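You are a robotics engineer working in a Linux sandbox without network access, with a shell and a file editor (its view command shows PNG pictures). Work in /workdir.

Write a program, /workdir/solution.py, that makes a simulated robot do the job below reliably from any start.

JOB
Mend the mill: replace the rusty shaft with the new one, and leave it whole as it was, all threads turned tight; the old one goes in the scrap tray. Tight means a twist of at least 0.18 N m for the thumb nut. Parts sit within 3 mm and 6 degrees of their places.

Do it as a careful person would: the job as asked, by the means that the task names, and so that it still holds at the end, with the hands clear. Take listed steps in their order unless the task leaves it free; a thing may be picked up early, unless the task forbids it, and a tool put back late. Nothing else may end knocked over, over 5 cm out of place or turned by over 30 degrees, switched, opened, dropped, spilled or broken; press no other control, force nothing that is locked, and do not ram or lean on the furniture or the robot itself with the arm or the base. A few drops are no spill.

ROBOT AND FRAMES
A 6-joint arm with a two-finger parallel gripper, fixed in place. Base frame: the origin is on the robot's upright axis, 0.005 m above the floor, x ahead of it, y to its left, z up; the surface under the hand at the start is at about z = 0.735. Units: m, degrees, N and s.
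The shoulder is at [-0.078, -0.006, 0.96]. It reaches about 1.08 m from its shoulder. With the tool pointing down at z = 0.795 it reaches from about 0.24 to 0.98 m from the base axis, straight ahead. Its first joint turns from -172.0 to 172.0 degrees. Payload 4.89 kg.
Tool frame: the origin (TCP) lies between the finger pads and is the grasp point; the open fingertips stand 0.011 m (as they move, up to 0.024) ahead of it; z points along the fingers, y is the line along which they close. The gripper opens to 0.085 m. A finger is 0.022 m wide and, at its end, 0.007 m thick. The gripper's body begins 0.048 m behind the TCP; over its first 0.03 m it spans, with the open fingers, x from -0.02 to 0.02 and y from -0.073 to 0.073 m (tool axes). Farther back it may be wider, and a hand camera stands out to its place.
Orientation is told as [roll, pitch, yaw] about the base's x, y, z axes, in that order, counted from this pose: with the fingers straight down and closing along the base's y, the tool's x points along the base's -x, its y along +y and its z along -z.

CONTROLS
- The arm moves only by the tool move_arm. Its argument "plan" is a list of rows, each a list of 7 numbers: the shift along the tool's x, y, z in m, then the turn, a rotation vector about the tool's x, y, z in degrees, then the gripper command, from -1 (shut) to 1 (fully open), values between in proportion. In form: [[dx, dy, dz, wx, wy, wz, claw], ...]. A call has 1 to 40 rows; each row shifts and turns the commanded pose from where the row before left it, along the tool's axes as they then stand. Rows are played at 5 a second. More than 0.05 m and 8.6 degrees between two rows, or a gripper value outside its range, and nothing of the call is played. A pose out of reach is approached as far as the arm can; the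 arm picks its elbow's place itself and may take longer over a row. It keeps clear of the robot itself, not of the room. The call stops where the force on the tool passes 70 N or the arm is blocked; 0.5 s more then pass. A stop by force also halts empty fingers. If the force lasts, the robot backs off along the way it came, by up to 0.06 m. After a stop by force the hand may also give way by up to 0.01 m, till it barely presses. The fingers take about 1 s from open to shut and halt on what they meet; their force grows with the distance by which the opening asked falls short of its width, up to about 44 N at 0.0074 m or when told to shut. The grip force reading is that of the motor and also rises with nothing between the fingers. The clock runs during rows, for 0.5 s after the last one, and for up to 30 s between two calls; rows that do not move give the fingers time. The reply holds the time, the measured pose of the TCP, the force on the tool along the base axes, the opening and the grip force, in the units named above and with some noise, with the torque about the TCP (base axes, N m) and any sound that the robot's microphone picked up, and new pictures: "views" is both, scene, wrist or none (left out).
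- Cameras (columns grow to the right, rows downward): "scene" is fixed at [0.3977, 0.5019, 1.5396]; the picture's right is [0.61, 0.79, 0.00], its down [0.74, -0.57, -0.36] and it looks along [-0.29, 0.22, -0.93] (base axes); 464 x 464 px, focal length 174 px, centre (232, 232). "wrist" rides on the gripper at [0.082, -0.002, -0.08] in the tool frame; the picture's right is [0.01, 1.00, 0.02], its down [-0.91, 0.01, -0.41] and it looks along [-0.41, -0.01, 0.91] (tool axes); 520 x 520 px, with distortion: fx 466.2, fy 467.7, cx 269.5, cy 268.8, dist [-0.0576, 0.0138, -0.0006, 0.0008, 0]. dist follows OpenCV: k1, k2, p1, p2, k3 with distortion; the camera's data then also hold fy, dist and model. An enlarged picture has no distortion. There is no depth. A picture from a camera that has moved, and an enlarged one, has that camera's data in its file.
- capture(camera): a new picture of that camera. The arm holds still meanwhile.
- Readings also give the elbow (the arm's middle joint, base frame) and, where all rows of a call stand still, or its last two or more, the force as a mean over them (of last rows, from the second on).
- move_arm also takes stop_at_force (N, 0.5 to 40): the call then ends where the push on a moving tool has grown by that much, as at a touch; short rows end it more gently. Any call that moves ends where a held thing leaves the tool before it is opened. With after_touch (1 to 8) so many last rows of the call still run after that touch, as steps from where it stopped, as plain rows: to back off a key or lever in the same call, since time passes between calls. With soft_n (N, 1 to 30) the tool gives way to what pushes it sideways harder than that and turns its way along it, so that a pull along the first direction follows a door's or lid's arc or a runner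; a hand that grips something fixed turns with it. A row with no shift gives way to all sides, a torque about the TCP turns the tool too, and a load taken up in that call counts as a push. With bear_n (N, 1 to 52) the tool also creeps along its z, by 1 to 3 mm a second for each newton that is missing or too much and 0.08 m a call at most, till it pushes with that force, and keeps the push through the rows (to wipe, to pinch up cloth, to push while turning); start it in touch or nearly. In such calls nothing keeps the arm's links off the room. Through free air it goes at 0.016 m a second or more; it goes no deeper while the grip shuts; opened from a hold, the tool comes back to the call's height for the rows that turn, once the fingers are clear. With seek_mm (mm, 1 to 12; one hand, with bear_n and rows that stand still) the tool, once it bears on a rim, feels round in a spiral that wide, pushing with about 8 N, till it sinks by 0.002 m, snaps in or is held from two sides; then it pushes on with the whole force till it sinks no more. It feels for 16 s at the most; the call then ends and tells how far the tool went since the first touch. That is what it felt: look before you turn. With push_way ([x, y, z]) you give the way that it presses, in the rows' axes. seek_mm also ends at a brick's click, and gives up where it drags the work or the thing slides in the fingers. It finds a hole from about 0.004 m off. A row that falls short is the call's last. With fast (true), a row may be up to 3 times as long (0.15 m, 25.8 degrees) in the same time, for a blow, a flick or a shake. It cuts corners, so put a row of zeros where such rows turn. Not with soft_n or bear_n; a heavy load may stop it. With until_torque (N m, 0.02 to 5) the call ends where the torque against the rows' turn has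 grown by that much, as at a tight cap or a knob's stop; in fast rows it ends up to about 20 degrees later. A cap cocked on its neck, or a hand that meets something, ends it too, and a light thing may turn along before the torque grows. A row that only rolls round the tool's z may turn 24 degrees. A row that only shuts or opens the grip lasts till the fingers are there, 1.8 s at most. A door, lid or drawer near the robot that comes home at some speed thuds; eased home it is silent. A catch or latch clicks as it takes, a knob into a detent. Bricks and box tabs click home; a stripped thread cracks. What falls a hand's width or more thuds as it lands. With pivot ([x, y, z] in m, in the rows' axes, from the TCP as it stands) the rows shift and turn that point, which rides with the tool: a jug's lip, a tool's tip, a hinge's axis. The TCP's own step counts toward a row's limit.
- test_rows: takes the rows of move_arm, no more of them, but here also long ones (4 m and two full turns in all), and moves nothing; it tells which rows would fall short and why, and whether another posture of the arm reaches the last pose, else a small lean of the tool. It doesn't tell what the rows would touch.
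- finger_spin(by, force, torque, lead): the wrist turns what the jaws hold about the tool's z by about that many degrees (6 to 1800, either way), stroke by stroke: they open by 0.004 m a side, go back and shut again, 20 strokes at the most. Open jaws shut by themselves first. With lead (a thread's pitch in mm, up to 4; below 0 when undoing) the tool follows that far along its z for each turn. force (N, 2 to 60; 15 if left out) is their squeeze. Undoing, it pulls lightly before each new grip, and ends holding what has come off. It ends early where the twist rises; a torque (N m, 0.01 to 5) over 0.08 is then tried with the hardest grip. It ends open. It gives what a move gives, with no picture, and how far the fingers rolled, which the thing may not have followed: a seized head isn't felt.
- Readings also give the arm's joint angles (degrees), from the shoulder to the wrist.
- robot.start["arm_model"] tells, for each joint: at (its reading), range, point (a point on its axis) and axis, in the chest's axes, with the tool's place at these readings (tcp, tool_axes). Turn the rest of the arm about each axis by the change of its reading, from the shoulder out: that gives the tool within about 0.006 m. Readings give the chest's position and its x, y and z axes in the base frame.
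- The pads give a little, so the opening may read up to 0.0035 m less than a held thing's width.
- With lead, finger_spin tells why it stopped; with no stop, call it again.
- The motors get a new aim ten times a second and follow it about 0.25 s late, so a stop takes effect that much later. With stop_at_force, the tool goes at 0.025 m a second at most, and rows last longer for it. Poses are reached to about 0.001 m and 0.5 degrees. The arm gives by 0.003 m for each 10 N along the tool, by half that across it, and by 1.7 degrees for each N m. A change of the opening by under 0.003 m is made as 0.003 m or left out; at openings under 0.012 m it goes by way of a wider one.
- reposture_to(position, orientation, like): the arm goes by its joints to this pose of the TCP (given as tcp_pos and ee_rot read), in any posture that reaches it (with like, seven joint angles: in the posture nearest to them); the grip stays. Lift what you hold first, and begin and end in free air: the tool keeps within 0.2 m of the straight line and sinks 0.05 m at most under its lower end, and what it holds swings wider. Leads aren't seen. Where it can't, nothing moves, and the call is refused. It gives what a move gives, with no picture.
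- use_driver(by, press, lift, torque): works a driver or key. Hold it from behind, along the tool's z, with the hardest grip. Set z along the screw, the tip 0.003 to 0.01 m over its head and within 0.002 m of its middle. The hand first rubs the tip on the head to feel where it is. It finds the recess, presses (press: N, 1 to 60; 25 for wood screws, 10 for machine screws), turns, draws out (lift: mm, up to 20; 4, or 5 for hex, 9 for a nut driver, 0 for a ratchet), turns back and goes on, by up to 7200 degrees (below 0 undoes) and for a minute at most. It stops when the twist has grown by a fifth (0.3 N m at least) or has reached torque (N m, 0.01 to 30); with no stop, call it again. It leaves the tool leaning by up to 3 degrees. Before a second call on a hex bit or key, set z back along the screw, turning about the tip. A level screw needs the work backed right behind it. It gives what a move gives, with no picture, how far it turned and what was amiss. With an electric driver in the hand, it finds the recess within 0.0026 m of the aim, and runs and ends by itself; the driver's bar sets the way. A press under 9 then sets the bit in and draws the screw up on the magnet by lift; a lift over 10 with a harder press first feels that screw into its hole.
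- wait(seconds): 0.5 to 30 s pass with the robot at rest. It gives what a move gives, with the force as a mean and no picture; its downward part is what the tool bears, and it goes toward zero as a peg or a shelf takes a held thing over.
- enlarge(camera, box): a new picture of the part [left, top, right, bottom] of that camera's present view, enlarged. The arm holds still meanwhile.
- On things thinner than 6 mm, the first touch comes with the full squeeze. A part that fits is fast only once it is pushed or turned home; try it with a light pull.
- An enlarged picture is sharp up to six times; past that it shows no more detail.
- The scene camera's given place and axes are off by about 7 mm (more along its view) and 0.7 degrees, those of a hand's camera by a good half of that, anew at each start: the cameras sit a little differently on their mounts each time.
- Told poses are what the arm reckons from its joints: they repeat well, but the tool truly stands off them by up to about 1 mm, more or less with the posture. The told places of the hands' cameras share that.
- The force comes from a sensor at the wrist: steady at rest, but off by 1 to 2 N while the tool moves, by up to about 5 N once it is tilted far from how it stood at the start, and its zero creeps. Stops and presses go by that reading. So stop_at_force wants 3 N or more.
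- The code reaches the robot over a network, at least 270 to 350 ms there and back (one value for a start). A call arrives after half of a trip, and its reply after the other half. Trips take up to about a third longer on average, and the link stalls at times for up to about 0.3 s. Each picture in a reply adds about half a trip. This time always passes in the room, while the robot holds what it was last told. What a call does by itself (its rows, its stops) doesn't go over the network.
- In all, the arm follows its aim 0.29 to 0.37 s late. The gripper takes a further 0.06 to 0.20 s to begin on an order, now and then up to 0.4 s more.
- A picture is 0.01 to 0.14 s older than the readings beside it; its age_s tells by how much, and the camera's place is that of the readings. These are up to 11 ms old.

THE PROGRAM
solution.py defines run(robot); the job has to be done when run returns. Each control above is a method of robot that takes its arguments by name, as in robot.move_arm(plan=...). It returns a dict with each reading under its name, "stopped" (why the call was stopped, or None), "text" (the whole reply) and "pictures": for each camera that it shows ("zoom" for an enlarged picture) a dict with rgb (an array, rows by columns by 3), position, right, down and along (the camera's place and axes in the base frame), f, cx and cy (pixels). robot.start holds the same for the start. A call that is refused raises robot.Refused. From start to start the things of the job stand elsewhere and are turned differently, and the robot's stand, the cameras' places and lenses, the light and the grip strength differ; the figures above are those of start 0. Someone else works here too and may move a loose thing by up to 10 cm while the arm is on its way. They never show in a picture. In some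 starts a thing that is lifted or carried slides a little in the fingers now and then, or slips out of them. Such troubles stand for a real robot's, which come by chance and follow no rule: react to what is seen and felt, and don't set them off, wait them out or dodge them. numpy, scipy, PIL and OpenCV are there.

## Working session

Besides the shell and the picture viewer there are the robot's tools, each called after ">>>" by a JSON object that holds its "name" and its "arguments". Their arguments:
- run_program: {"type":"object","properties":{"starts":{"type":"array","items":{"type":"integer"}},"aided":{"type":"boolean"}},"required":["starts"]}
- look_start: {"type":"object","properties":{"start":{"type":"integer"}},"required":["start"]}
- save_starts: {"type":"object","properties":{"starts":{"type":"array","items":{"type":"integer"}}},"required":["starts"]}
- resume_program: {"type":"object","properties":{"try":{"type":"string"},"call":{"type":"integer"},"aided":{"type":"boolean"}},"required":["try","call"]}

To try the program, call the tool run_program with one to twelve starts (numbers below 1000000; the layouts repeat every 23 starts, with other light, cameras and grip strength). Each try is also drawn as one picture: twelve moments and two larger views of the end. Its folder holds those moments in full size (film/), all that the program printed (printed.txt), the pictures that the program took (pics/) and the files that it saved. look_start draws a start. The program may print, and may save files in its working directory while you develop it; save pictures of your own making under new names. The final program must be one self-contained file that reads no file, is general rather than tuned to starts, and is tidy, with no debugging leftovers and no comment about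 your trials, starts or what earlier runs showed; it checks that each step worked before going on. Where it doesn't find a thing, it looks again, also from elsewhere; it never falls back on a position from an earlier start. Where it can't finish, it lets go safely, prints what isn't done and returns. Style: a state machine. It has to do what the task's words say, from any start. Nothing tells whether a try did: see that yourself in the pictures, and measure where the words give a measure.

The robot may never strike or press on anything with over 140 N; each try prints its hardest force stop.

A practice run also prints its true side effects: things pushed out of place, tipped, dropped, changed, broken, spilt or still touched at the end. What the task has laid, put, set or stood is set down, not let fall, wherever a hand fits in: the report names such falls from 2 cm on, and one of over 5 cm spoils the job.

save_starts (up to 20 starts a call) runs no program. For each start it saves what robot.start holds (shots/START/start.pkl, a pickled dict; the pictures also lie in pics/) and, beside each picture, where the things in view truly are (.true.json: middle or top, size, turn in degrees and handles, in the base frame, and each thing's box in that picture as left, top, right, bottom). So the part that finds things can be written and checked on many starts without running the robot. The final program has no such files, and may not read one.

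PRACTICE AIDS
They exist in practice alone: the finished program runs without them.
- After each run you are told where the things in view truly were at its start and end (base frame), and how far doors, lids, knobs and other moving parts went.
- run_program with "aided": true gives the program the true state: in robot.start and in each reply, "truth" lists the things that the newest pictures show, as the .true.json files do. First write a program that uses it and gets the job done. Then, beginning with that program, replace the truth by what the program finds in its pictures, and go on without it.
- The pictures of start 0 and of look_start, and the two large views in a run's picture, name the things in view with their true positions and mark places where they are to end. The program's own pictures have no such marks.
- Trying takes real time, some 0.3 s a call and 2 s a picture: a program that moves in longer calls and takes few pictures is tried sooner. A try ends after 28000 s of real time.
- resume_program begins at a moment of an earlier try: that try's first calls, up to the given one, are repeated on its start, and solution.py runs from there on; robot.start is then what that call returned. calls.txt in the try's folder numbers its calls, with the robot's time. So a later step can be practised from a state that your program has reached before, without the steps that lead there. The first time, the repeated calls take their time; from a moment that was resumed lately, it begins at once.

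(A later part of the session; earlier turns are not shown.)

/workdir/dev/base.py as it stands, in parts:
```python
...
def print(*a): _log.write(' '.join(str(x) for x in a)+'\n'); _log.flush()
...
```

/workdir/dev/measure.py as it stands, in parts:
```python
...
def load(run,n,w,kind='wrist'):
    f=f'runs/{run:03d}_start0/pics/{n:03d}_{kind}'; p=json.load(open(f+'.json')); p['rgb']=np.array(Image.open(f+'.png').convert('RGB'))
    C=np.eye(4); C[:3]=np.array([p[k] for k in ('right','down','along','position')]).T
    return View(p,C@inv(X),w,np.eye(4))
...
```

```bash
cd /workdir && cat dev/devtools.py dev/ed.py dev/build.sh dev/lib.py dev/data.py dev/m.py; ls runs | tail -30; ls runs/014_start0; cat runs/014_start0/log.txt
```

```text
import pickle, os, time, copy, traceback
np.set_printoptions(precision=2, suppress=True, linewidth=200, formatter={'float_kind': lambda v: ('%.4f' if 0 < abs(v) < 1.3 and _FINE[0] else '%.1f') % v})
_FINE = [False]
_log = [None]
def log(*a):
    if _log[0] is None: _log[0] = open('log.txt', 'w')
    out = []
    for x in a:
        _FINE[0] = isinstance(x, (np.ndarray, tuple)) and len(x) == 3 and (isinstance(x, tuple) or (0.7 < x[2] < 1.3 and 0.3 < np.hypot(x[0], x[1]) < 1.1))
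        out.append('%.4g' % x if isinstance(x, float) else str(x))
    _log[0].write(' '.join(out) + '\n'); _log[0].flush()
class Spy:
    def __init__(s, r): s.r = r; s.start = r.start; s.Refused = r.Refused; s.calls = 0; s.truth = None; _SPY[0] = s
    def __getattr__(s, n):
        def f(**k):
            r = getattr(s.r, n)(**k); s.calls += 1
            if r.get('pictures'): s.truth = r.get('truth')
            for key in r:
                if 'sound' in key or 'heard' in key: log('   SOUND', key, r[key], 't', r.get('time_s'))
            return r
        return f
_SPY = [None]
def truth(job, part, pose):
    T = job.robot.truth
    if not T: return
    key = {'left nut': 'nut', 'right nut': 'nut'}.get(part.name, part.name)
    sk = part.skin(pose); c = part.middle(pose)
    T = sorted([t for t in T if key in t['name'] and 'centre' in t], key=lambda t: np.linalg.norm(c - t['centre']))
    if not T: log('      T none'); return
    t = T[0]; d = (np.array(t['centre']) - c) * 1000
    log('      T', t['name'], 'true-est(mill axes)', np.round(job.bench.mill[:3, :3].T @ d, 1).tolist(), 'yaw', t['yaw'], round(heading(pose[:, 0]), 1), 'tilt', t['tilt'], round(tilt(pose), 1), t['foot_top_z'])
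def show(views, bodies, tag, others=()):
    os.makedirs('ov', exist_ok=True)
    for i, view in enumerate(views):
        k = 2; im = cv2.resize(view.rgb, None, fx=k, fy=k, interpolation=cv2.INTER_CUBIC); allp = []
        im = cv2.LUT(im, (255 * (np.arange(256) / 255.) ** .75).astype(np.uint8))
        for sh, po in bodies:
            _, px, n = view.outline(sh, po, list(bodies) + list(others)); allp.append(px)
            for p in px: cv2.circle(im, tuple(int(round(v)) for v in ((p + .5) * k - .5) * 8), 14, (0, 255, 255), -1, cv2.LINE_AA, 3)
        if sum(map(len, allp)):
            p = np.vstack(allp) * k; c = (p.min(0) + p.max(0)) / 2; h = min(im.shape[0] / 2, (p.max(0) - p.min(0)).max() / 2 + 70); c = c.clip(h, im.shape[0] - h)
            im = im[int(c[1] - h):int(c[1] + h), int(c[0] - h):int(c[0] + h)]
        cv2.imwrite('ov/%03d_%s%d.jpg' % (_SPY[0].calls, tag, i), im[::-1, ::-1, ::-1])
def checkpoint(job, state): pass
cv2.setNumThreads(1)
def survey_parts(job):
    b = job.bench; out = []
    for p in b.parts[1:]:
        if p.name == 'left nut': continue
        for sw, ln in ((-90, 15), (90, 15)):
            b.view(p.middle(), .25, sw, ln); out.append(job.arm.reply)
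    pickle.dump(dict(replies=out, mount=job.arm.mount, mill=b.mill, size=b.size, things=[(t.name, t.pose, t.size, t.place.name) for t in b.things]), open('parts.pkl', 'wb'))
def sub(f,*pairs):
    import glob
    f=glob.glob(f'/workdir/src/{f}*')[0] if not f.startswith('/') else f
    s=open(f).read()
    for a,b in zip(pairs[::2],pairs[1::2]):
        assert s.count(a)==1,(s.count(a),a)
        s=s.replace(a,b)
    open(f,'w').write(s)
def method(f,name,text):
    """replace def name (with its body) by text"""
    import glob,re
    f=glob.glob(f'/workdir/src/{f}*')[0]; L=open(f).read().split('\n')
    idx=[i for i,l in enumerate(L) if re.match(r'\s*def '+name+r'\(',l)]; assert len(idx)==1,(name,idx)
    i=idx[0]; ind=len(L[i])-len(L[i].lstrip()); j=i+1
    while j<len(L) and (not L[j].strip() or len(L[j])-len(L[j].lstrip())>ind): j+=1
    while not L[j-1].strip(): j-=1
    if text: L[i:j]=text.strip('\n').split('\n')
    else: del L[i:j+1+(ind==0)]
    open(f,'w').write('\n'.join(L))
#!/bin/sh
# build.sh [final]: concatenate src into solution.py (with or without the logging lines)
cd /workdir
if [ "$1" = final ]; then cat src/*.py | grep -v '#DEV' > solution.py
else (cat src/*.py; cat dev/devtools.py) > solution.py; fi
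python3 -c "import ast;ast.parse(open('/workdir/solution.py').read())" && wc -l solution.py
import json,pickle,glob,sys
from PIL import Image
for f in sorted(glob.glob('/workdir/src/*.py')): exec(compile(open(f).read(),f,'exec'))
np.set_printoptions(precision=3,suppress=True,linewidth=200)
def overlay(view,bodies,others=(),k=2,crop=None):
    im=cv2.resize(view.rgb,None,fx=k,fy=k,interpolation=cv2.INTER_CUBIC)
    im=(255*(im/255.)**.75).astype(np.uint8); allp=[]
    for sh,po in bodies:
        _,px,n=view.outline(sh,po,list(bodies)+list(others)); allp.append(px)
        for p in px: cv2.circle(im,tuple(int(round(v)) for v in ((p+.5)*k-.5)*8),9,(0,255,255),-1,cv2.LINE_AA,3)
    if crop and sum(map(len,allp)):
        p=np.vstack(allp)*k; c=(p.min(0)+p.max(0))/2; h=min(im.shape[0]/2,(p.max(0)-p.min(0)).max()/2+crop); c=c.clip(h,im.shape[0]-h)
        im=im[int(c[1]-h):int(c[1]+h),int(c[0]-h):int(c[0]+h)]
    return np.ascontiguousarray(im[::-1,::-1])
def sheet(ims,cols,sz,out='/tmp/m.png',labels=None):
    W=Image.new('RGB',(cols*sz,-(-len(ims)//cols)*sz))
    for i,m in enumerate(ims):
        m=np.array(Image.fromarray(m).resize((sz,sz*m.shape[0]//m.shape[1]),Image.LANCZOS).convert('RGB'))
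        if labels: cv2.putText(m,str(labels[i]),(3,14),0,.5,(255,255,0),1,cv2.LINE_AA)
        W.paste(Image.fromarray(m),(i%cols*sz,i//cols*sz))
    W.save(out)
exec(open('/workdir/dev/lib.py').read())
import time
STARTS=(0,1,3,4,5,8,11,12,13,17,19,35)
def data(s):
    S=pickle.load(open(f'/workdir/runs/012_start{s}/shots.pkl','rb'))
    T={}
    for r in S:
        for t in r.get('truth') or []: T.setdefault(t['name'],t)
    V={}
    for r in S:
        if 'wrist' in r['pictures']: V.setdefault(r['tag'],[]).append(View(r['pictures']['wrist'],tool_pose(r),r['gripper_width'],np.eye(4)))
    return V,T
whole=whole_mill
def calib(views,M):
    def pose(x): return scaled(M@shift(*x[6:9])@turn(z=x[9]),MM*(1+x[10]))
    def model(x,v): v.remount(nudge(x[:6])); return whole(pose(x))+v.hand()
    x,sup=fit(views,model,[.005,.004,.008]+[.6]*3+[.01]*3+[3,.04],blur=(12,9,7,5,4,3,2,1.5,1,1))
    return nudge(x[:6]),pose(x),x,sup
import sys
from PIL import Image, ImageDraw
# usage: m.py out cols size [r] files...
out=sys.argv[1]; cols=int(sys.argv[2]); sz=int(sys.argv[3]); fs=sys.argv[4:]
rot=False
if fs[0]=='r': rot=True; fs=fs[1:]
W=Image.new('RGB',(cols*sz,((len(fs)+cols-1)//cols)*sz))
for i,f in enumerate(fs):
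    im=Image.open(f).convert('RGB')
    if rot: im=im.rotate(180)
    k=sz/max(im.size); im=im.resize((int(im.size[0]*k),int(im.size[1]*k)),Image.LANCZOS)
    ImageDraw.Draw(im).text((3,3),f.replace('runs/','').replace('/pics','')[-32:],fill=(255,255,0))
    W.paste(im,((i%cols)*sz,(i//cols)*sz))
W.save(out)
002_start1
003_start0
004_start0
005_start0
006_start0
007_start0
008_start0
009_start0
010_start0
011_start0
012_start0
012_start1
012_start11
012_start12
012_start13
012_start17
012_start19
012_start3
012_start35
012_start4
012_start5
012_start8
013_start0
013_start13
014_start0
014_start1
014_start12
014_start13
014_start17
014_start4
calls.txt
film
film.png
log.txt
ov
pics
printed.txt
solution.py
FIND_MILL  t 0 call 0
   mill odds -78
   mill odds 497
   mill 0.7 [0.2419 0.7317 0.7346] -38.3 k 0.003023 mount [-3.4 -0.2 7.6] [0.1 0.2 0.2] moved [1.4 -1.6 0.4]
SURVEY  t 35.9 call 8
   tray 125 (array([0.4673, 0.5094, 0.7346]), 158.0213415703434, array([0.9945, 0.9870, 1.0873]))
   search new shaft (0, 0, 0) 178 [0.4652 0.7320 0.7346]
   search wooden block (0, 0, 0) 29 [0.4229 0.6850 0.7346]
   search wooden block (90, 0, 0) 293 [0.4013 0.6617 0.7687]
CHOOSE  t 35.9 call 8
LOCATE crank t 35.9 call 8
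GRASP crank t 35.9 call 8
   plan 1.13 Grasp(point=(0, 0, 2.5), width=21.6, gap=36, yaw=180, lean=0.0, depth=0.0) rel yaw 66
   seen 57 [1.5 -1.2 0.0] [0.0 0.0 0.4]
      T mill crank true-est(mill axes) [0.4, 0.5, -0.8] yaw -38 -37.9 tilt 3 0 [0.896, 0.944]
   trim [-0.3 0.1 -1.6] [0.1 -0.1 -0.2]
LIFT crank t 55 call 12
   gripped 0.0216 [0.6 -0.5 0.0]
      T mill crank true-est(mill axes) [-0.4, 0.3, -0.8] yaw -38 -37.6 tilt 3 0 [0.896, 0.944]
   grip 0.83 [-1.5 -0.1 0.3] [-0.0 -2.8 0.3] odds 31 53 w 0.0216
      T mill crank true-est(mill axes) [0.3, 0.1, 0.9] yaw -38 -37.9 tilt 3 2.9 [0.917, 0.965]
PARK crank t 60.5 call 15
   grip 0.83 [-0.1 -0.0 -0.1] [0.2 -0.2 -0.1] odds 65 63 w 0.0216
      T mill crank true-est(mill axes) [0.3, 0.7, 1.4] yaw -38 -37.8 tilt 0 0.6 [0.824, 0.868]
   grip 0.84 [0.3 -0.1 -0.2] [-0.5 0.2 0.2] odds 58 60 w 0.0216
      T mill crank true-est(mill axes) [0.6, 0.2, 0.8] yaw -38 -38 tilt 0 0.3 [0.746, 0.79]
   set down at 0.3
   parked 84 [0.5 0.5 0.0]
      T mill crank true-est(mill axes) [0.0, 0.7, 1.4] yaw -37 -37.3 tilt 0 0 [0.735, 0.779]
CHOOSE crank t 74.3 call 21
LOCATE collar t 74.3 call 21
GRASP collar t 74.3 call 21
   plan 0.27 Grasp(point=(0, 0, 5), width=20.9, gap=36, yaw=0.0, lean=0.0, depth=0.0) rel yaw -24
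   seen 63 [-0.4 -0.6 0.0] [0.0 0.0 0.0]
      T spacer collar true-est(mill axes) [-0.1, 1.0, 0.1] yaw -38 51.7 tilt 0 0 [0.88, 0.899]
LIFT collar t 85.6 call 24
   gripped 0.0213 [-0.0 0.5 0.0]
      T spacer collar true-est(mill axes) [0.2, 0.7, 0.1] yaw -38 51.7 tilt 0 0 [0.88, 0.899]
   grip 0.86 [-0.7656 -0.3524 1.0055] [-0.2 0.9 0.0] odds 59 61 w 0.0213
      T spacer collar true-est(mill axes) [-0.3, -0.0, 1.0] yaw -38 51.7 tilt 0 1 [0.921, 0.941]
PARK collar t 92 call 27
   grip 0.88 [0.1 -0.1 0.1] [-0.1 0.1 0.0] odds 55 53 w 0.0213
      T spacer collar true-est(mill axes) [0.6, 0.1, 1.0] yaw -38 51.7 tilt 1 0.1 [0.825, 0.845]
   grip 0.89 [0.1 -0.1 -0.0] [0.1 -0.1 -0.0] odds 58 58 w 0.0213
      T spacer collar true-est(mill axes) [-0.3, 0.3, 1.0] yaw -38 51.7 tilt 1 0.1 [0.747, 0.767]
   set down at -0.5
   parked 86 [0.7 -0.5 0.0]
      T spacer collar true-est(mill axes) [-0.2, 0.9, 0.6] yaw -38 51.7 tilt 0 0 [0.735, 0.754]
CHOOSE collar t 106.3 call 33
LOCATE right nut t 106.3 call 33
GRASP right nut t 106.3 call 33
   plan 0.23 Grasp(point=(0, 0, 3.5), width=24.4, gap=35, yaw=0.0, lean=0.0, depth=0.0) rel yaw -20
   seen 50 [-0.2 0.4 0.0] [0.0 0.0 0.0]
      T thumb nut true-est(mill axes) [0.3, 0.8, 1.5] yaw 113 51.7 tilt 0 0 [0.881, 0.895]
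UNSCREW right nut t 116.6 call 36
   undo [-0.12, 0.02, -0.02] [0.0, 1.2, 0.2] 0.9088
   undo [-0.11, -0.01, -0.01] [0.0, 0.7, -2.6] 0.9098
   undo [-0.2, 0.03, -0.02] [0.2, 1.6, 0.9] 0.9118
   undo [-0.14, -0.01, -0.02] [-0.1, 1.4, 0.0] 0.9132
   pull 0.1 11.1 0.28 err 2.4
   undo [-0.1, 0.06, -0.01] [0.4, 0.8, -0.5] 0.9144
   pull 3.6 -0.2 -0.57 err 2.9
LIFT right nut t 176.8 call 53
   gripped 0.0244 [-0.9 -1.7 0.0]
      T thumb nut true-est(mill axes) [-0.5, 2.2, -1.4] yaw -40 61.6 tilt 0 0 [0.885, 0.899]
   grip 0.79 [-1.8 0.3 2.5] [0.8 -1.4 0.0] odds 55 57 w 0.0244
      T thumb nut true-est(mill axes) [0.8, -0.3, 1.7] yaw -40 61.6 tilt 0 1.6 [0.909, 0.922]
PARK right nut t 181.8 call 56
   grip 0.85 [0.0 0.5 -0.7] [0.3 -0.3 0.0] odds 52 48 w 0.0244
      T thumb nut true-est(mill axes) [0.3, -0.2, 1.0] yaw -40 61.5 tilt 2 0.4 [0.828, 0.842]
   grip 0.83 [0.0 -0.5 0.5] [0.3 -0.6 0.0] odds 42 52 w 0.0244
      T thumb nut true-est(mill axes) [-0.0, -0.3, 1.2] yaw -40 61.5 tilt 2 0.7 [0.749, 0.763]
   set down at -0.4
   parked 65 [-0.6 0.2 0.0]
      T thumb nut true-est(mill axes) [0.5, 0.5, 1.1] yaw -41 61.6 tilt 0 0 [0.735, 0.748]
CHOOSE right nut t 196.8 call 62
LOCATE left nut t 196.8 call 62
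GRASP left nut t 196.8 call 62
   plan 0.31 Grasp(point=(0, 0, 3.5), width=24.4, gap=35, yaw=0.0, lean=0.0, depth=0.0) rel yaw -28
   seen 56 [-0.3 0.1 0.0] [0.0 0.0 0.0]
      T thumb nut true-est(mill axes) [0.2, -0.1, 0.5] yaw 176 51.7 tilt 0 0 [0.88, 0.894]
   trim [0.7192 0.1838 0.9239] [0.1 0.1 0.0]
UNSCREW left nut t 209.1 call 66
   undo [-0.05, 0.02, -0.02] [0.2, 0.0, 0.9] 0.9081
   undo [-0.13, 0.13, -0.02] [4.1, 2.0, -0.1] 0.9096
   undo [-0.05, 0.03, -0.02] [3.8, 1.1, 0.1] 0.911
   undo [-0.09, 0.09, -0.01] [0.8, 0.5, 0.3] 0.9123
   pull 0 10.6 0.18 err 1.6
   undo [-0.08, 0.06, -0.03] [0.4, 0.4, 0.6] 0.9135
   pull 0 10.8 0.79 err 2
   undo [-0.06, -0.01, 0.0] [0.0, 0.5, -0.2] 0.9144
   pull 4.5 0.1 -0.18 err 2.1
LIFT left nut t 284.4 call 88
   gripped 0.0235 [-1.0 -1.6 0.0]
      T thumb nut true-est(mill axes) [-0.7, 2.3, -2.0] yaw -3 69.8 tilt 0 0.1 [0.885, 0.899]
   grip 0.82 [-1.4 0.3 2.1] [1.2 -0.8 0.0] odds 50 48 w 0.0235
      T thumb nut true-est(mill axes) [0.1, 1.0, 0.3] yaw -3 69.8 tilt 0 1.4 [0.908, 0.922]
PARK left nut t 289.4 call 91
   grip 0.83 [-0.5838 -0.2449 0.8586] [0.3 -1.3 0.0] odds 47 49 w 0.0235
      T thumb nut true-est(mill axes) [0.0, -0.4, 1.4] yaw -3 69.8 tilt 1 1.1 [0.826, 0.841]
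   grip 0.79 [-0.2 -0.0 0.4] [0.0 -0.4 0.0] odds 51 51 w 0.0235
      T thumb nut true-est(mill axes) [0.8, -0.4, 2.1] yaw -3 69.8 tilt 2 0.5 [0.749, 0.764]
   set down at -0.5
   parked 69 [-0.8 -1.1 0.0]
      T thumb nut true-est(mill axes) [0.5, 0.9, 1.1] yaw -3 69.8 tilt 0 0 [0.735, 0.748]
CHOOSE left nut t 304.1 call 97
LOCATE bridge bar t 304.1 call 97
GRASP bridge bar t 304.1 call 97
   plan 1.13 Grasp(point=(0, 0, 1.5), width=23.2, gap=38, yaw=180, lean=0.0, depth=0.0) rel yaw 66
   seen 90 [0.2 -0.2 0.0] [0.0 0.0 -0.1]
      T bridge bar true-est(mill axes) [-0.4, 0.4, 0.8] yaw -38 -38.4 tilt 0 0 [0.871, 0.88]
LIFT bridge bar t 314.7 call 100
   gripped 0.0232 [0.3 0.1 0.0]
      T bridge bar true-est(mill axes) [-0.5, 0.2, 0.8] yaw -38 -38.3 tilt 0 0 [0.871, 0.88]
   grip 0.82 [-0.1 0.3 -0.5] [0.0 0.2 -0.0] odds 97 93 w 0.0232
      T bridge bar true-est(mill axes) [-0.5, 0.5, -0.4] yaw -38 -38.3 tilt 0 0.2 [0.922, 0.931]
PARK bridge bar t 321.5 call 103
   grip 0.83 [-0.2 -0.1 0.2] [-0.2 -1.2 0.0] odds 104 103 w 0.0232
      T bridge bar true-est(mill axes) [0.3, 0.5, 0.4] yaw -38 -38.3 tilt 0 1.2 [0.824, 0.833]
   grip 0.79 [-0.1 0.2 0.3] [0.1 -1.2 -0.3] odds 99 102 w 0.0232
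      T bridge bar true-est(mill axes) [0.2, 1.0, 0.2] yaw -38 -38.1 tilt 1 1.4 [0.746, 0.756]
   set down at 2
   parked 145 [-0.2 -0.1 0.0]
      T bridge bar true-est(mill axes) [-0.0, 0.5, 0.4] yaw -38 -38.5 tilt 0 0 [0.735, 0.744]
CHOOSE bridge bar t 335.9 call 109
LOCATE hopper t 335.9 call 109
GRASP hopper t 335.9 call 109
   plan 1.29 Grasp(point=(0, -42.4, 37.8), width=3.7, gap=11.5, yaw=0.0, lean=0.0, depth=0.0) rel yaw -116
   seen 117 [-0.3 0.6 0.0] [0.0 0.0 0.0]
      T brass hopper true-est(mill axes) [0.5, 0.1, 0.4] yaw -38 -38.3 tilt 0 0 [0.824, 0.871]
   trim [-0.4 1.0 0.3] [0.0 0.0 0.2]
LIFT hopper t 351 call 113
   gripped 0.0039 [-1.0 0.4 0.0]
      T brass hopper true-est(mill axes) [0.7, -0.2, 0.4] yaw -37 -38.3 tilt 0 0 [0.824, 0.871]
   grip 0.76 [-0.1 -0.1 -0.0] [0.4 0.1 0.0] odds 50 56 w 0.0039
      T brass hopper true-est(mill axes) [-0.1, 0.3, 0.3] yaw -37 -38.3 tilt 0 0.6 [0.839, 0.887]
PARK hopper t 356.5 call 116
   grip 0.66 [-0.0 0.2 -0.0] [0.1 0.2 0.0] odds 62 62 w 0.0039
      T brass hopper true-est(mill axes) [0.6, -0.2, 0.8] yaw -37 -38.3 tilt 0 0.3 [0.824, 0.871]
   grip 0.68 [-0.0 -0.2 0.3] [0.1 -0.1 0.0] odds 52 61 w 0.0039
      T brass hopper true-est(mill axes) [-0.0, -0.5, -0.0] yaw -37 -38.3 tilt 0 0.3 [0.746, 0.793]
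   set down at -0.1
   parked 118 [-0.5 0.5 0.0]
      T brass hopper true-est(mill axes) [-0.2, -0.4, 0.3] yaw -37 -38.3 tilt 0 0 [0.735, 0.782]
CHOOSE hopper t 370.8 call 122
LOCATE ring burr t 370.8 call 122
GRASP ring burr t 370.8 call 122
   plan 0.27 Grasp(point=(0, 0, 21), width=52.4, gap=66, yaw=0.0, lean=35, depth=8) rel yaw -25
   seen 69 [-1.1 -1.1 0.0] [0.0 0.0 0.0]
      T ring burr true-est(mill axes) [-0.6, 1.3, -0.5] yaw -38 51.7 tilt 0 0 [0.809, 0.832]
LIFT ring burr t 382.5 call 125
   gripped 0.0524 [-0.1 0.3 0.0]
      T ring burr true-est(mill axes) [-0.4, 1.1, -0.5] yaw -38 51.7 tilt 0 0 [0.809, 0.832]
   grip 0.75 [0.3 0.1 -0.1] [-0.0 0.5 0.0] odds 83 80 w 0.0524
      T ring burr true-est(mill axes) [0.5, 1.8, -0.2] yaw -38 51.7 tilt 0 0.6 [0.829, 0.852]
PARK ring burr t 388.1 call 128
   grip 0.8 [-0.1 -0.2 -0.0] [-0.1 -0.1 0.1] odds 97 96 w 0.0524
      T ring burr true-est(mill axes) [0.6, 1.7, -0.3] yaw -39 51.5 tilt 0 0.1 [0.824, 0.848]
   grip 0.82 [-0.1 0.0 -0.1] [0.1 0.0 -0.1] odds 100 103 w 0.0524
      T ring burr true-est(mill axes) [-0.2, 1.2, -0.2] yaw -39 51.5 tilt 0 0 [0.746, 0.77]
   set down at 0.5
   parked 95 [-0.4 0.5 0.0]
      T ring burr true-est(mill axes) [-0.1, 0.9, -0.2] yaw -39 51.7 tilt 0 0 [0.735, 0.758]
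CHOOSE ring burr t 403.2 call 134
LOCATE rusty shaft t 403.2 call 134
   tray 115 (array([0.4684, 0.5082, 0.7346]), 157.25711920740474, array([0.9791, 0.9979, 1.0507]))
GRASP rusty shaft t 413.1 call 136
   plan 0.28 Grasp(point=(0, 0, 72), width=11.5, gap=28, yaw=0.0, lean=60, depth=7) rel yaw -25
   seen 31 [-1.9 0.1 0.0] [0.0 0.0 0.0]
      T rusty shaft true-est(mill axes) [1.5, 1.4, 0.4] yaw -38 51.7 tilt 0 0 [0.797, 0.915]
LIFT rusty shaft t 426.3 call 139
   gripped 0.0115 [1.7 0.9 0.0]
      T rusty shaft true-est(mill axes) [-0.7, -0.1, 0.4] yaw -38 51.7 tilt 1 0 [0.797, 0.915]
   grip 0.78 [0.9 0.6 -1.5] [0.3 -1.2 -0.6] odds 67 65 w 0.0115
      T rusty shaft true-est(mill axes) [0.5, 1.1, 0.4] yaw -38 51.7 tilt 0 1.3 [0.815, 0.933]
SCRAP rusty shaft t 431.8 call 142
   scrap [inf inf inf inf inf inf]
!! TROUBLE Hopeless("the hand can't get at the scrap tray")
GIVE_UP rusty shaft t 431.8 call 142
WITHDRAW rusty shaft t 431.8 call 142
```

View /workdir/start0/pics/000_scene.png

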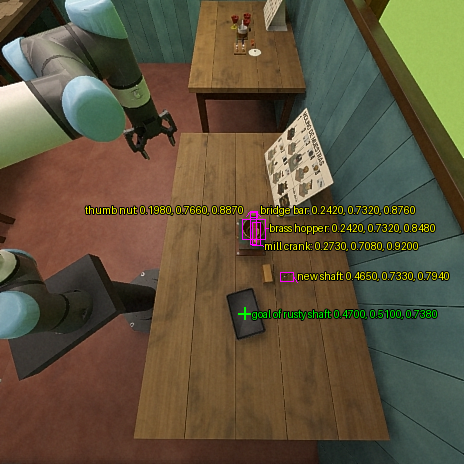

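```bash
cd /workdir && sed -n 30,60p runs/014_start0/calls.txt | cut -c1-400; tail -3 runs/014_start0/calls.txt | cut -c1-300; cat runs/014_start17/log.txt; cat dev/base.py
```

```text
30 100.3 s move_arm
31 102.2 s move_arm
32 105.0 s move_arm
33 106.3 s move_arm
34 111.5 s move_arm
35 113.9 s move_arm
36 116.6 s move_arm
37 120.6 s move_arm
38 124.3 s move_arm
39 130.1 s move_arm
40 133.9 s move_arm
41 139.9 s move_arm
42 143.7 s move_arm
43 149.5 s move_arm
44 153.2 s move_arm
45 154.8 s move_arm
46 157.2 s move_arm
47 158.3 s move_arm
48 163.8 s move_arm
49 167.6 s move_arm
50 169.1 s move_arm
51 171.5 s move_arm
52 172.6 s move_arm
53 176.8 s move_arm
54 178.4 s move_arm
55 180.5 s move_arm
56 181.8 s move_arm
57 186.4 s move_arm
58 188.8 s move_arm
59 190.1 s move_arm
60 192.3 s move_arm
141 430.4 s move_arm
142 431.8 s move_arm
143 434.3 s move_arm
FIND_MILL  t 0 call 0
   mill odds 361
   mill 0.5 [0.4249 0.7178 0.7523] -47.79 k -0.02952 mount [-6.3 -0.7 1.6] [-0.1 0.4 0.2] moved [9.1 -7.7 17.1]
   mill odds -146
   mill odds -456
   mill odds 377
   mill 0.5 [0.4243 0.7190 0.7518] -47.72 k -0.02931 mount [-6.9 -0.2 2.0] [-0.1 0.4 0.1] moved [-1.8 -12.3 17.0]
   mill odds 0
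   mill odds -186
   mill odds -189
   mill odds -459
   stop: OUT OF REACH [-0.0303, -0.5402, 1.1349] [0.6, -0.5, -0.5]
   mill odds -224
!! TROUBLE Hopeless('the mill is nowhere to be seen')
GIVE_UP  t 110.4 call 21
WITHDRAW  t 110.4 call 21
import numpy as np, cv2, json, pickle, os
from scipy.spatial.transform import Rotation as Rot
np.set_printoptions(precision=4,suppress=True,linewidth=200)
R0=np.diag([-1.,1.,-1.])
def rpy(r,p,y): return Rot.from_euler('xyz',[r,p,y],degrees=True).as_matrix()@R0
def down(y,lean=0): return rpy(0,-lean,y)
def Rz(a): return Rot.from_euler('z',a,degrees=True).as_matrix()
def tip(w): return 0.011+np.sqrt(0.05715**2-(w/2-0.0055)**2)-0.04355-0.0004
Z=np.array([0,0,1.])
def brief(r):
    s=' '.join(f"{k}={v}" for k,v in r.items() if k not in('pictures','text','truth','arm_model','chest position','chest axes','elbow','joint angles',"joints allow a turn about the tool's z of") and v is not None and not k.startswith("stopped"))
    return s.replace('gripper_width','w').replace('grasp_force','gf').replace('wrist_force','F').replace(', ',',')
def tr(r,*names):
    for t in r.get('truth') or []:
        if any(n in t['name'] for n in names) and 'centre' in t: print('    T',t['name'],t['centre'],t['yaw'],t['tilt'],t['foot_top_z'])
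_log=open('log.txt','w')
def print(*a): _log.write(' '.join(str(x) for x in a)+'\n'); _log.flush()
class Arm:
    def __init__(s,robot,claw=1.0):
        s.r=robot; s.last=robot.start; s.claw=claw; s.sync()
    def sync(s): s.p=s.mp; s.R=s.mR
    @property
    def mp(s): return np.array(s.last['tcp_pos'])
    @property
    def mR(s): return rpy(*s.last['ee_rot'])
    def rows(s,p=None,R=None,step=0.045,turn=8.0):
        p=s.p if p is None else np.array(p,float); R=s.R if R is None else R
        p0=s.p; Ra=s.R
        rv=Rot.from_matrix(Ra.T@R).as_rotvec(degrees=True)
        n=max(1,int(np.ceil(max(np.linalg.norm(p-p0)/step,np.linalg.norm(rv)/turn)-1e-6)))
        out=[];Rc=Ra
        for i in range(n):
            out.append([*(Rc.T@(p-p0)/n),*(rv/n),s.claw]); Rc=Rc@Rot.from_rotvec(rv/n,degrees=True).as_matrix()
        s.p,s.R=p,R
        return [[float(v) for v in r] for r in out]
    def rollrows(s,by,dz=0,step=24):
        n=max(1,int(np.ceil(abs(by)/step))); s.p=s.p+s.R[:,2]*dz; s.R=s.R@Rz(by)
        return [[0,0,dz/n,0,0,by/n,s.claw]]*n
    def still(s,n): return [[0,0,0,0,0,0,s.claw]]*n
    def griprows(s,w):
        s.claw=float(np.clip(w/0.085*2-1,-1,1)); return s.still(1)
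    def play(s,rows,**k):
        for i in range(0,len(rows),40):
            s.last=s.r.move_arm(plan=rows[i:i+40],**k)
            if s.last['stopped'] or 'out of reach' in s.last['text']:
                print('  ',(s.last['stopped'] or 'OUT OF REACH')[:70])
                if s.last['stopped'] and 'as much as' in s.last['stopped']: s.p=np.array([s.p[0],s.p[1],s.mp[2]])
                else: s.sync()
                break
        return s.last
    def go(s,p=None,R=None,step=0.045,turn=8.0,still=0,**k):
        return s.play(s.rows(p,R,step,turn)+s.still(still),**k)
    def grip(s,w,**k): return s.play(s.griprows(w)+s.still(2),**k)
    def call(s,name,**k):
        s.last=getattr(s.r,name)(**k); return s.last
    def lookpose(s,target,dist,yaw,lean):
        R=down(yaw,lean)
        c=np.array([0.082,-0.002,-0.08]); a=np.array([-0.41,-0.01,0.91])
        return np.array(target)-R@(c+a*dist),R
    def over(s,p,R,z=1.02,**k):
        rows=[]
        if s.p[2]<z-0.002: rows+=s.rows([s.p[0],s.p[1],z])+s.still(1)
        rows+=s.rows([p[0],p[1],max(z,p[2])],R)+s.still(1)
        if p[2]<z: rows+=s.rows(p,R,0.03)
        return s.play(rows+s.still(2),**k)
    def shot(s,t,d,y,lean,z=1.02):
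        p,R=s.lookpose(t,d,y,lean); r=s.over(p,R,z,views='wrist'); return r
    def say(s,t,*names):
        r=s.last; print(t,'t',r['time_s'],'z',r['tcp_pos'][2],'F',r.get('mean force',r['wrist_force']),'T',r['torque'],'w',r['gripper_width'],'err',np.round(s.R.T@(s.mp-s.p)*1000,1)); tr(s.last,*names)
```

```bash
cd /workdir && cat > solution.py <<'EOF'
import numpy as np
def run(robot):
    last=[robot.start]
    def go(tag,row,n=40,k=1,**kw):
        for _ in range(k): r=robot.move_arm(plan=[row]*n,**kw)
        print(tag,np.round((np.array(r['tcp_pos'])-last[0]['tcp_pos'])*1000,1),np.round(np.array(r['ee_rot'])-last[0]['ee_rot'],2)); last[0]=r
    go('dz .04mm x80',[0,0,.00004,0,0,0,1],k=2)
    go('dz .06mm x80',[0,0,.00006,0,0,0,1],k=2)
    go('dx .14mm x80',[.00014,0,0,0,0,0,1],k=2)
    go('wz .04 x80',[0,0,0,0,0,.04,1],k=2)
    go('wz .06 x80',[0,0,0,0,0,.06,1],k=2)
    go('wz .014 x320',[0,0,0,0,0,.014,1],k=8)
    go('wy .006 x320',[0,0,0,0,.006,0,1],k=8)
EOF
```

```text
(no output)
```

>>> {"name": "run_program", "arguments": {"starts": [0], "aided": true}}

```text
start 0: the program ran to its end; ended at 233 s after 26 calls; force stops 0; side effects: none; picture: runs/015_start0/film.png
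truly, at the start (base frame, m): new shaft middle [0.465, 0.733, 0.794], turned -84.0 degrees; ring burr middle [0.242, 0.732, 0.82], turned -38.0 degrees; brass hopper middle [0.242, 0.732, 0.848], turned -38.0 degrees; bridge bar middle [0.242, 0.732, 0.876], turned -38.0 degrees; mill crank middle [0.273, 0.708, 0.92], turned -38.0 degrees; thumb nut middle [0.198, 0.766, 0.887], turned 176.0 degrees; rusty shaft middle [0.242, 0.732, 0.856], turned -38.0 degrees; scrap tray top [0.47, 0.51, 0.738], turned -23.0 degrees
truly, at the end (base frame, m): new shaft middle [0.465, 0.733, 0.794], turned -84.0 degrees; ring burr middle [0.242, 0.732, 0.82], turned -38.0 degrees; brass hopper middle [0.242, 0.732, 0.848], turned -38.0 degrees; bridge bar middle [0.242, 0.732, 0.876], turned -38.0 degrees; mill crank middle [0.273, 0.708, 0.92], turned -38.0 degrees; thumb nut middle [0.198, 0.766, 0.887], turned 176.0 degrees; rusty shaft middle [0.242, 0.732, 0.856], turned -38.0 degrees; scrap tray top [0.47, 0.51, 0.738], turned -23.0 degrees
dz .04mm x80 [0.2 0.  0.2] [0. 0. 0.]
dz .06mm x80 [-0.1 -0.1 -7.9] [0. 0. 0.]
dx .14mm x80 [-7.9  0.6  0. ] [0.  0.  0.1]
wz .04 x80 [0.1 0.  0.2] [ 0.   0.  -3.1]
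wz .06 x80 [-0.7 -0.8  0.3] [ 0.  0. -5.]
wz .014 x320 [0.1 0.1 0.1] [ 0.1  0.  -3. ]
wy .006 x320 [ 0.6  0.  -0.9] [0.  3.3 0. ]
```

```bash
cd /workdir && ls runs/014_start17/pics | head -8; cat runs/014_start17/pics/$(ls runs/014_start17/pics | grep json | sed -n 3p); df -h /workdir | tail -1; du -sh runs runs/014_start0; python3 - <<'EOF'
import pickle
s=pickle.load(open('/workdir/shots/0/start.pkl','rb'))
print(s.keys()); print(s['text'])
EOF
cat shots/0/pics/*scene*.true.json | head -c 1500
```

```text
000_scene.json
000_scene.png
000_wrist.json
000_wrist.png
001_wrist.json
001_wrist.png
002_wrist.json
002_wrist.png
{"position": [0.3449, 0.3543, 1.2066], "right": [-0.7589, 0.6512, -0.0034], "down": [0.5389, 0.6309, 0.558], "along": [0.3656, 0.4216, -0.8299], "f": 473.1, "cx": 269.8, "cy": 256.7, "fy": 473.8, "dist": [-0.0326, -0.0089, -0.0003, 0.001, 0], "model": "radial", "age_s": 0.048}/dev/vda        252G  1.8G   80G   3% /
411M	runs
dict_keys(['stopped', 'text', 'time_s', 'tcp_pos', 'ee_rot', 'wrist_force', 'torque', 'gripper_width', 'grasp_force', 'joint angles', 'elbow', 'chest position', 'chest axes', 'pictures', 'arm_model'])
time_s: 0.0
tcp_pos: [-0.0983, 0.5918, 1.096]
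ee_rot: [0.0, 0.0, 0.0]
wrist_force: [0.1, 0.1, 0.0]
torque: [-0.02, 0.03, 0.0]
gripper_width: 0.0851
grasp_force: 0.1
joint angles: [92.3, 14.6, 0.0, 80.3, 94.9, 90.0, 92.3]
elbow: [0.0491, 0.107, 1.3711]
chest position: [-0.0, 0.0001, 0.9601]
chest axes: [[1.0, 0.0001, 0.0], [-0.0001, 1.0, 0.0], [0.0, 0.0, 1.0]]
{"time_s": 0.0, "things": [{"name": "new shaft", "centre": [0.465, 0.733, 0.794], "size": [0.037, 0.037, 0.118], "yaw": -84.0, "tilt": 0, "foot_top_z": [0.735, 0.853], "box": [280, 272, 293, 281]}, {"name": "ring burr", "centre": [0.242, 0.732, 0.82], "size": [0.053, 0.053, 0.023], "yaw": -38.0, "tilt": 0, "foot_top_z": [0.809, 0.832]}, {"name": "brass hopper", "centre": [0.242, 0.732, 0.848], "size": [0.09, 0.087, 0.047], "yaw": -38.0, "tilt": 0, "foot_top_z": [0.824, 0.871], "box": [242, 219, 265, 239]}, {"name": "bridge bar", "centre": [0.242, 0.732, 0.876], "size": [0.136, 0.023, 0.009], "yaw": -38.0, "tilt": 0, "foot_top_z": [0.871, 0.88], "box": [250, 212, 256, 244]}, {"name": "mill crank", "centre": [0.273, 0.708, 0.92], "size": [0.095, 0.023, 0.044], "yaw": -38.0, "tilt": 3, "foot_top_z": [0.896, 0.944], "box": [252, 222, 260, 245]}, {"name": "thumb nut", "centre": [0.198, 0.766, 0.887], "size": [0.025, 0.024, 0.014], "yaw": 176.0, "tilt": 0, "foot_top_z": [0.88, 0.894], "box": [250, 211, 257, 217]}, {"name": "rusty shaft", "centre": [0.242, 0.732, 0.856], "size": [0.037, 0.037, 0.118], "yaw": -38.0, "tilt": 1, "foot_top_z": [0.797, 0.915]}, {"name": "scrap tray", "top": [0.47, 0.51, 0.738], "size": [0.154, 0.102], "yaw": -23.0}]}
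```

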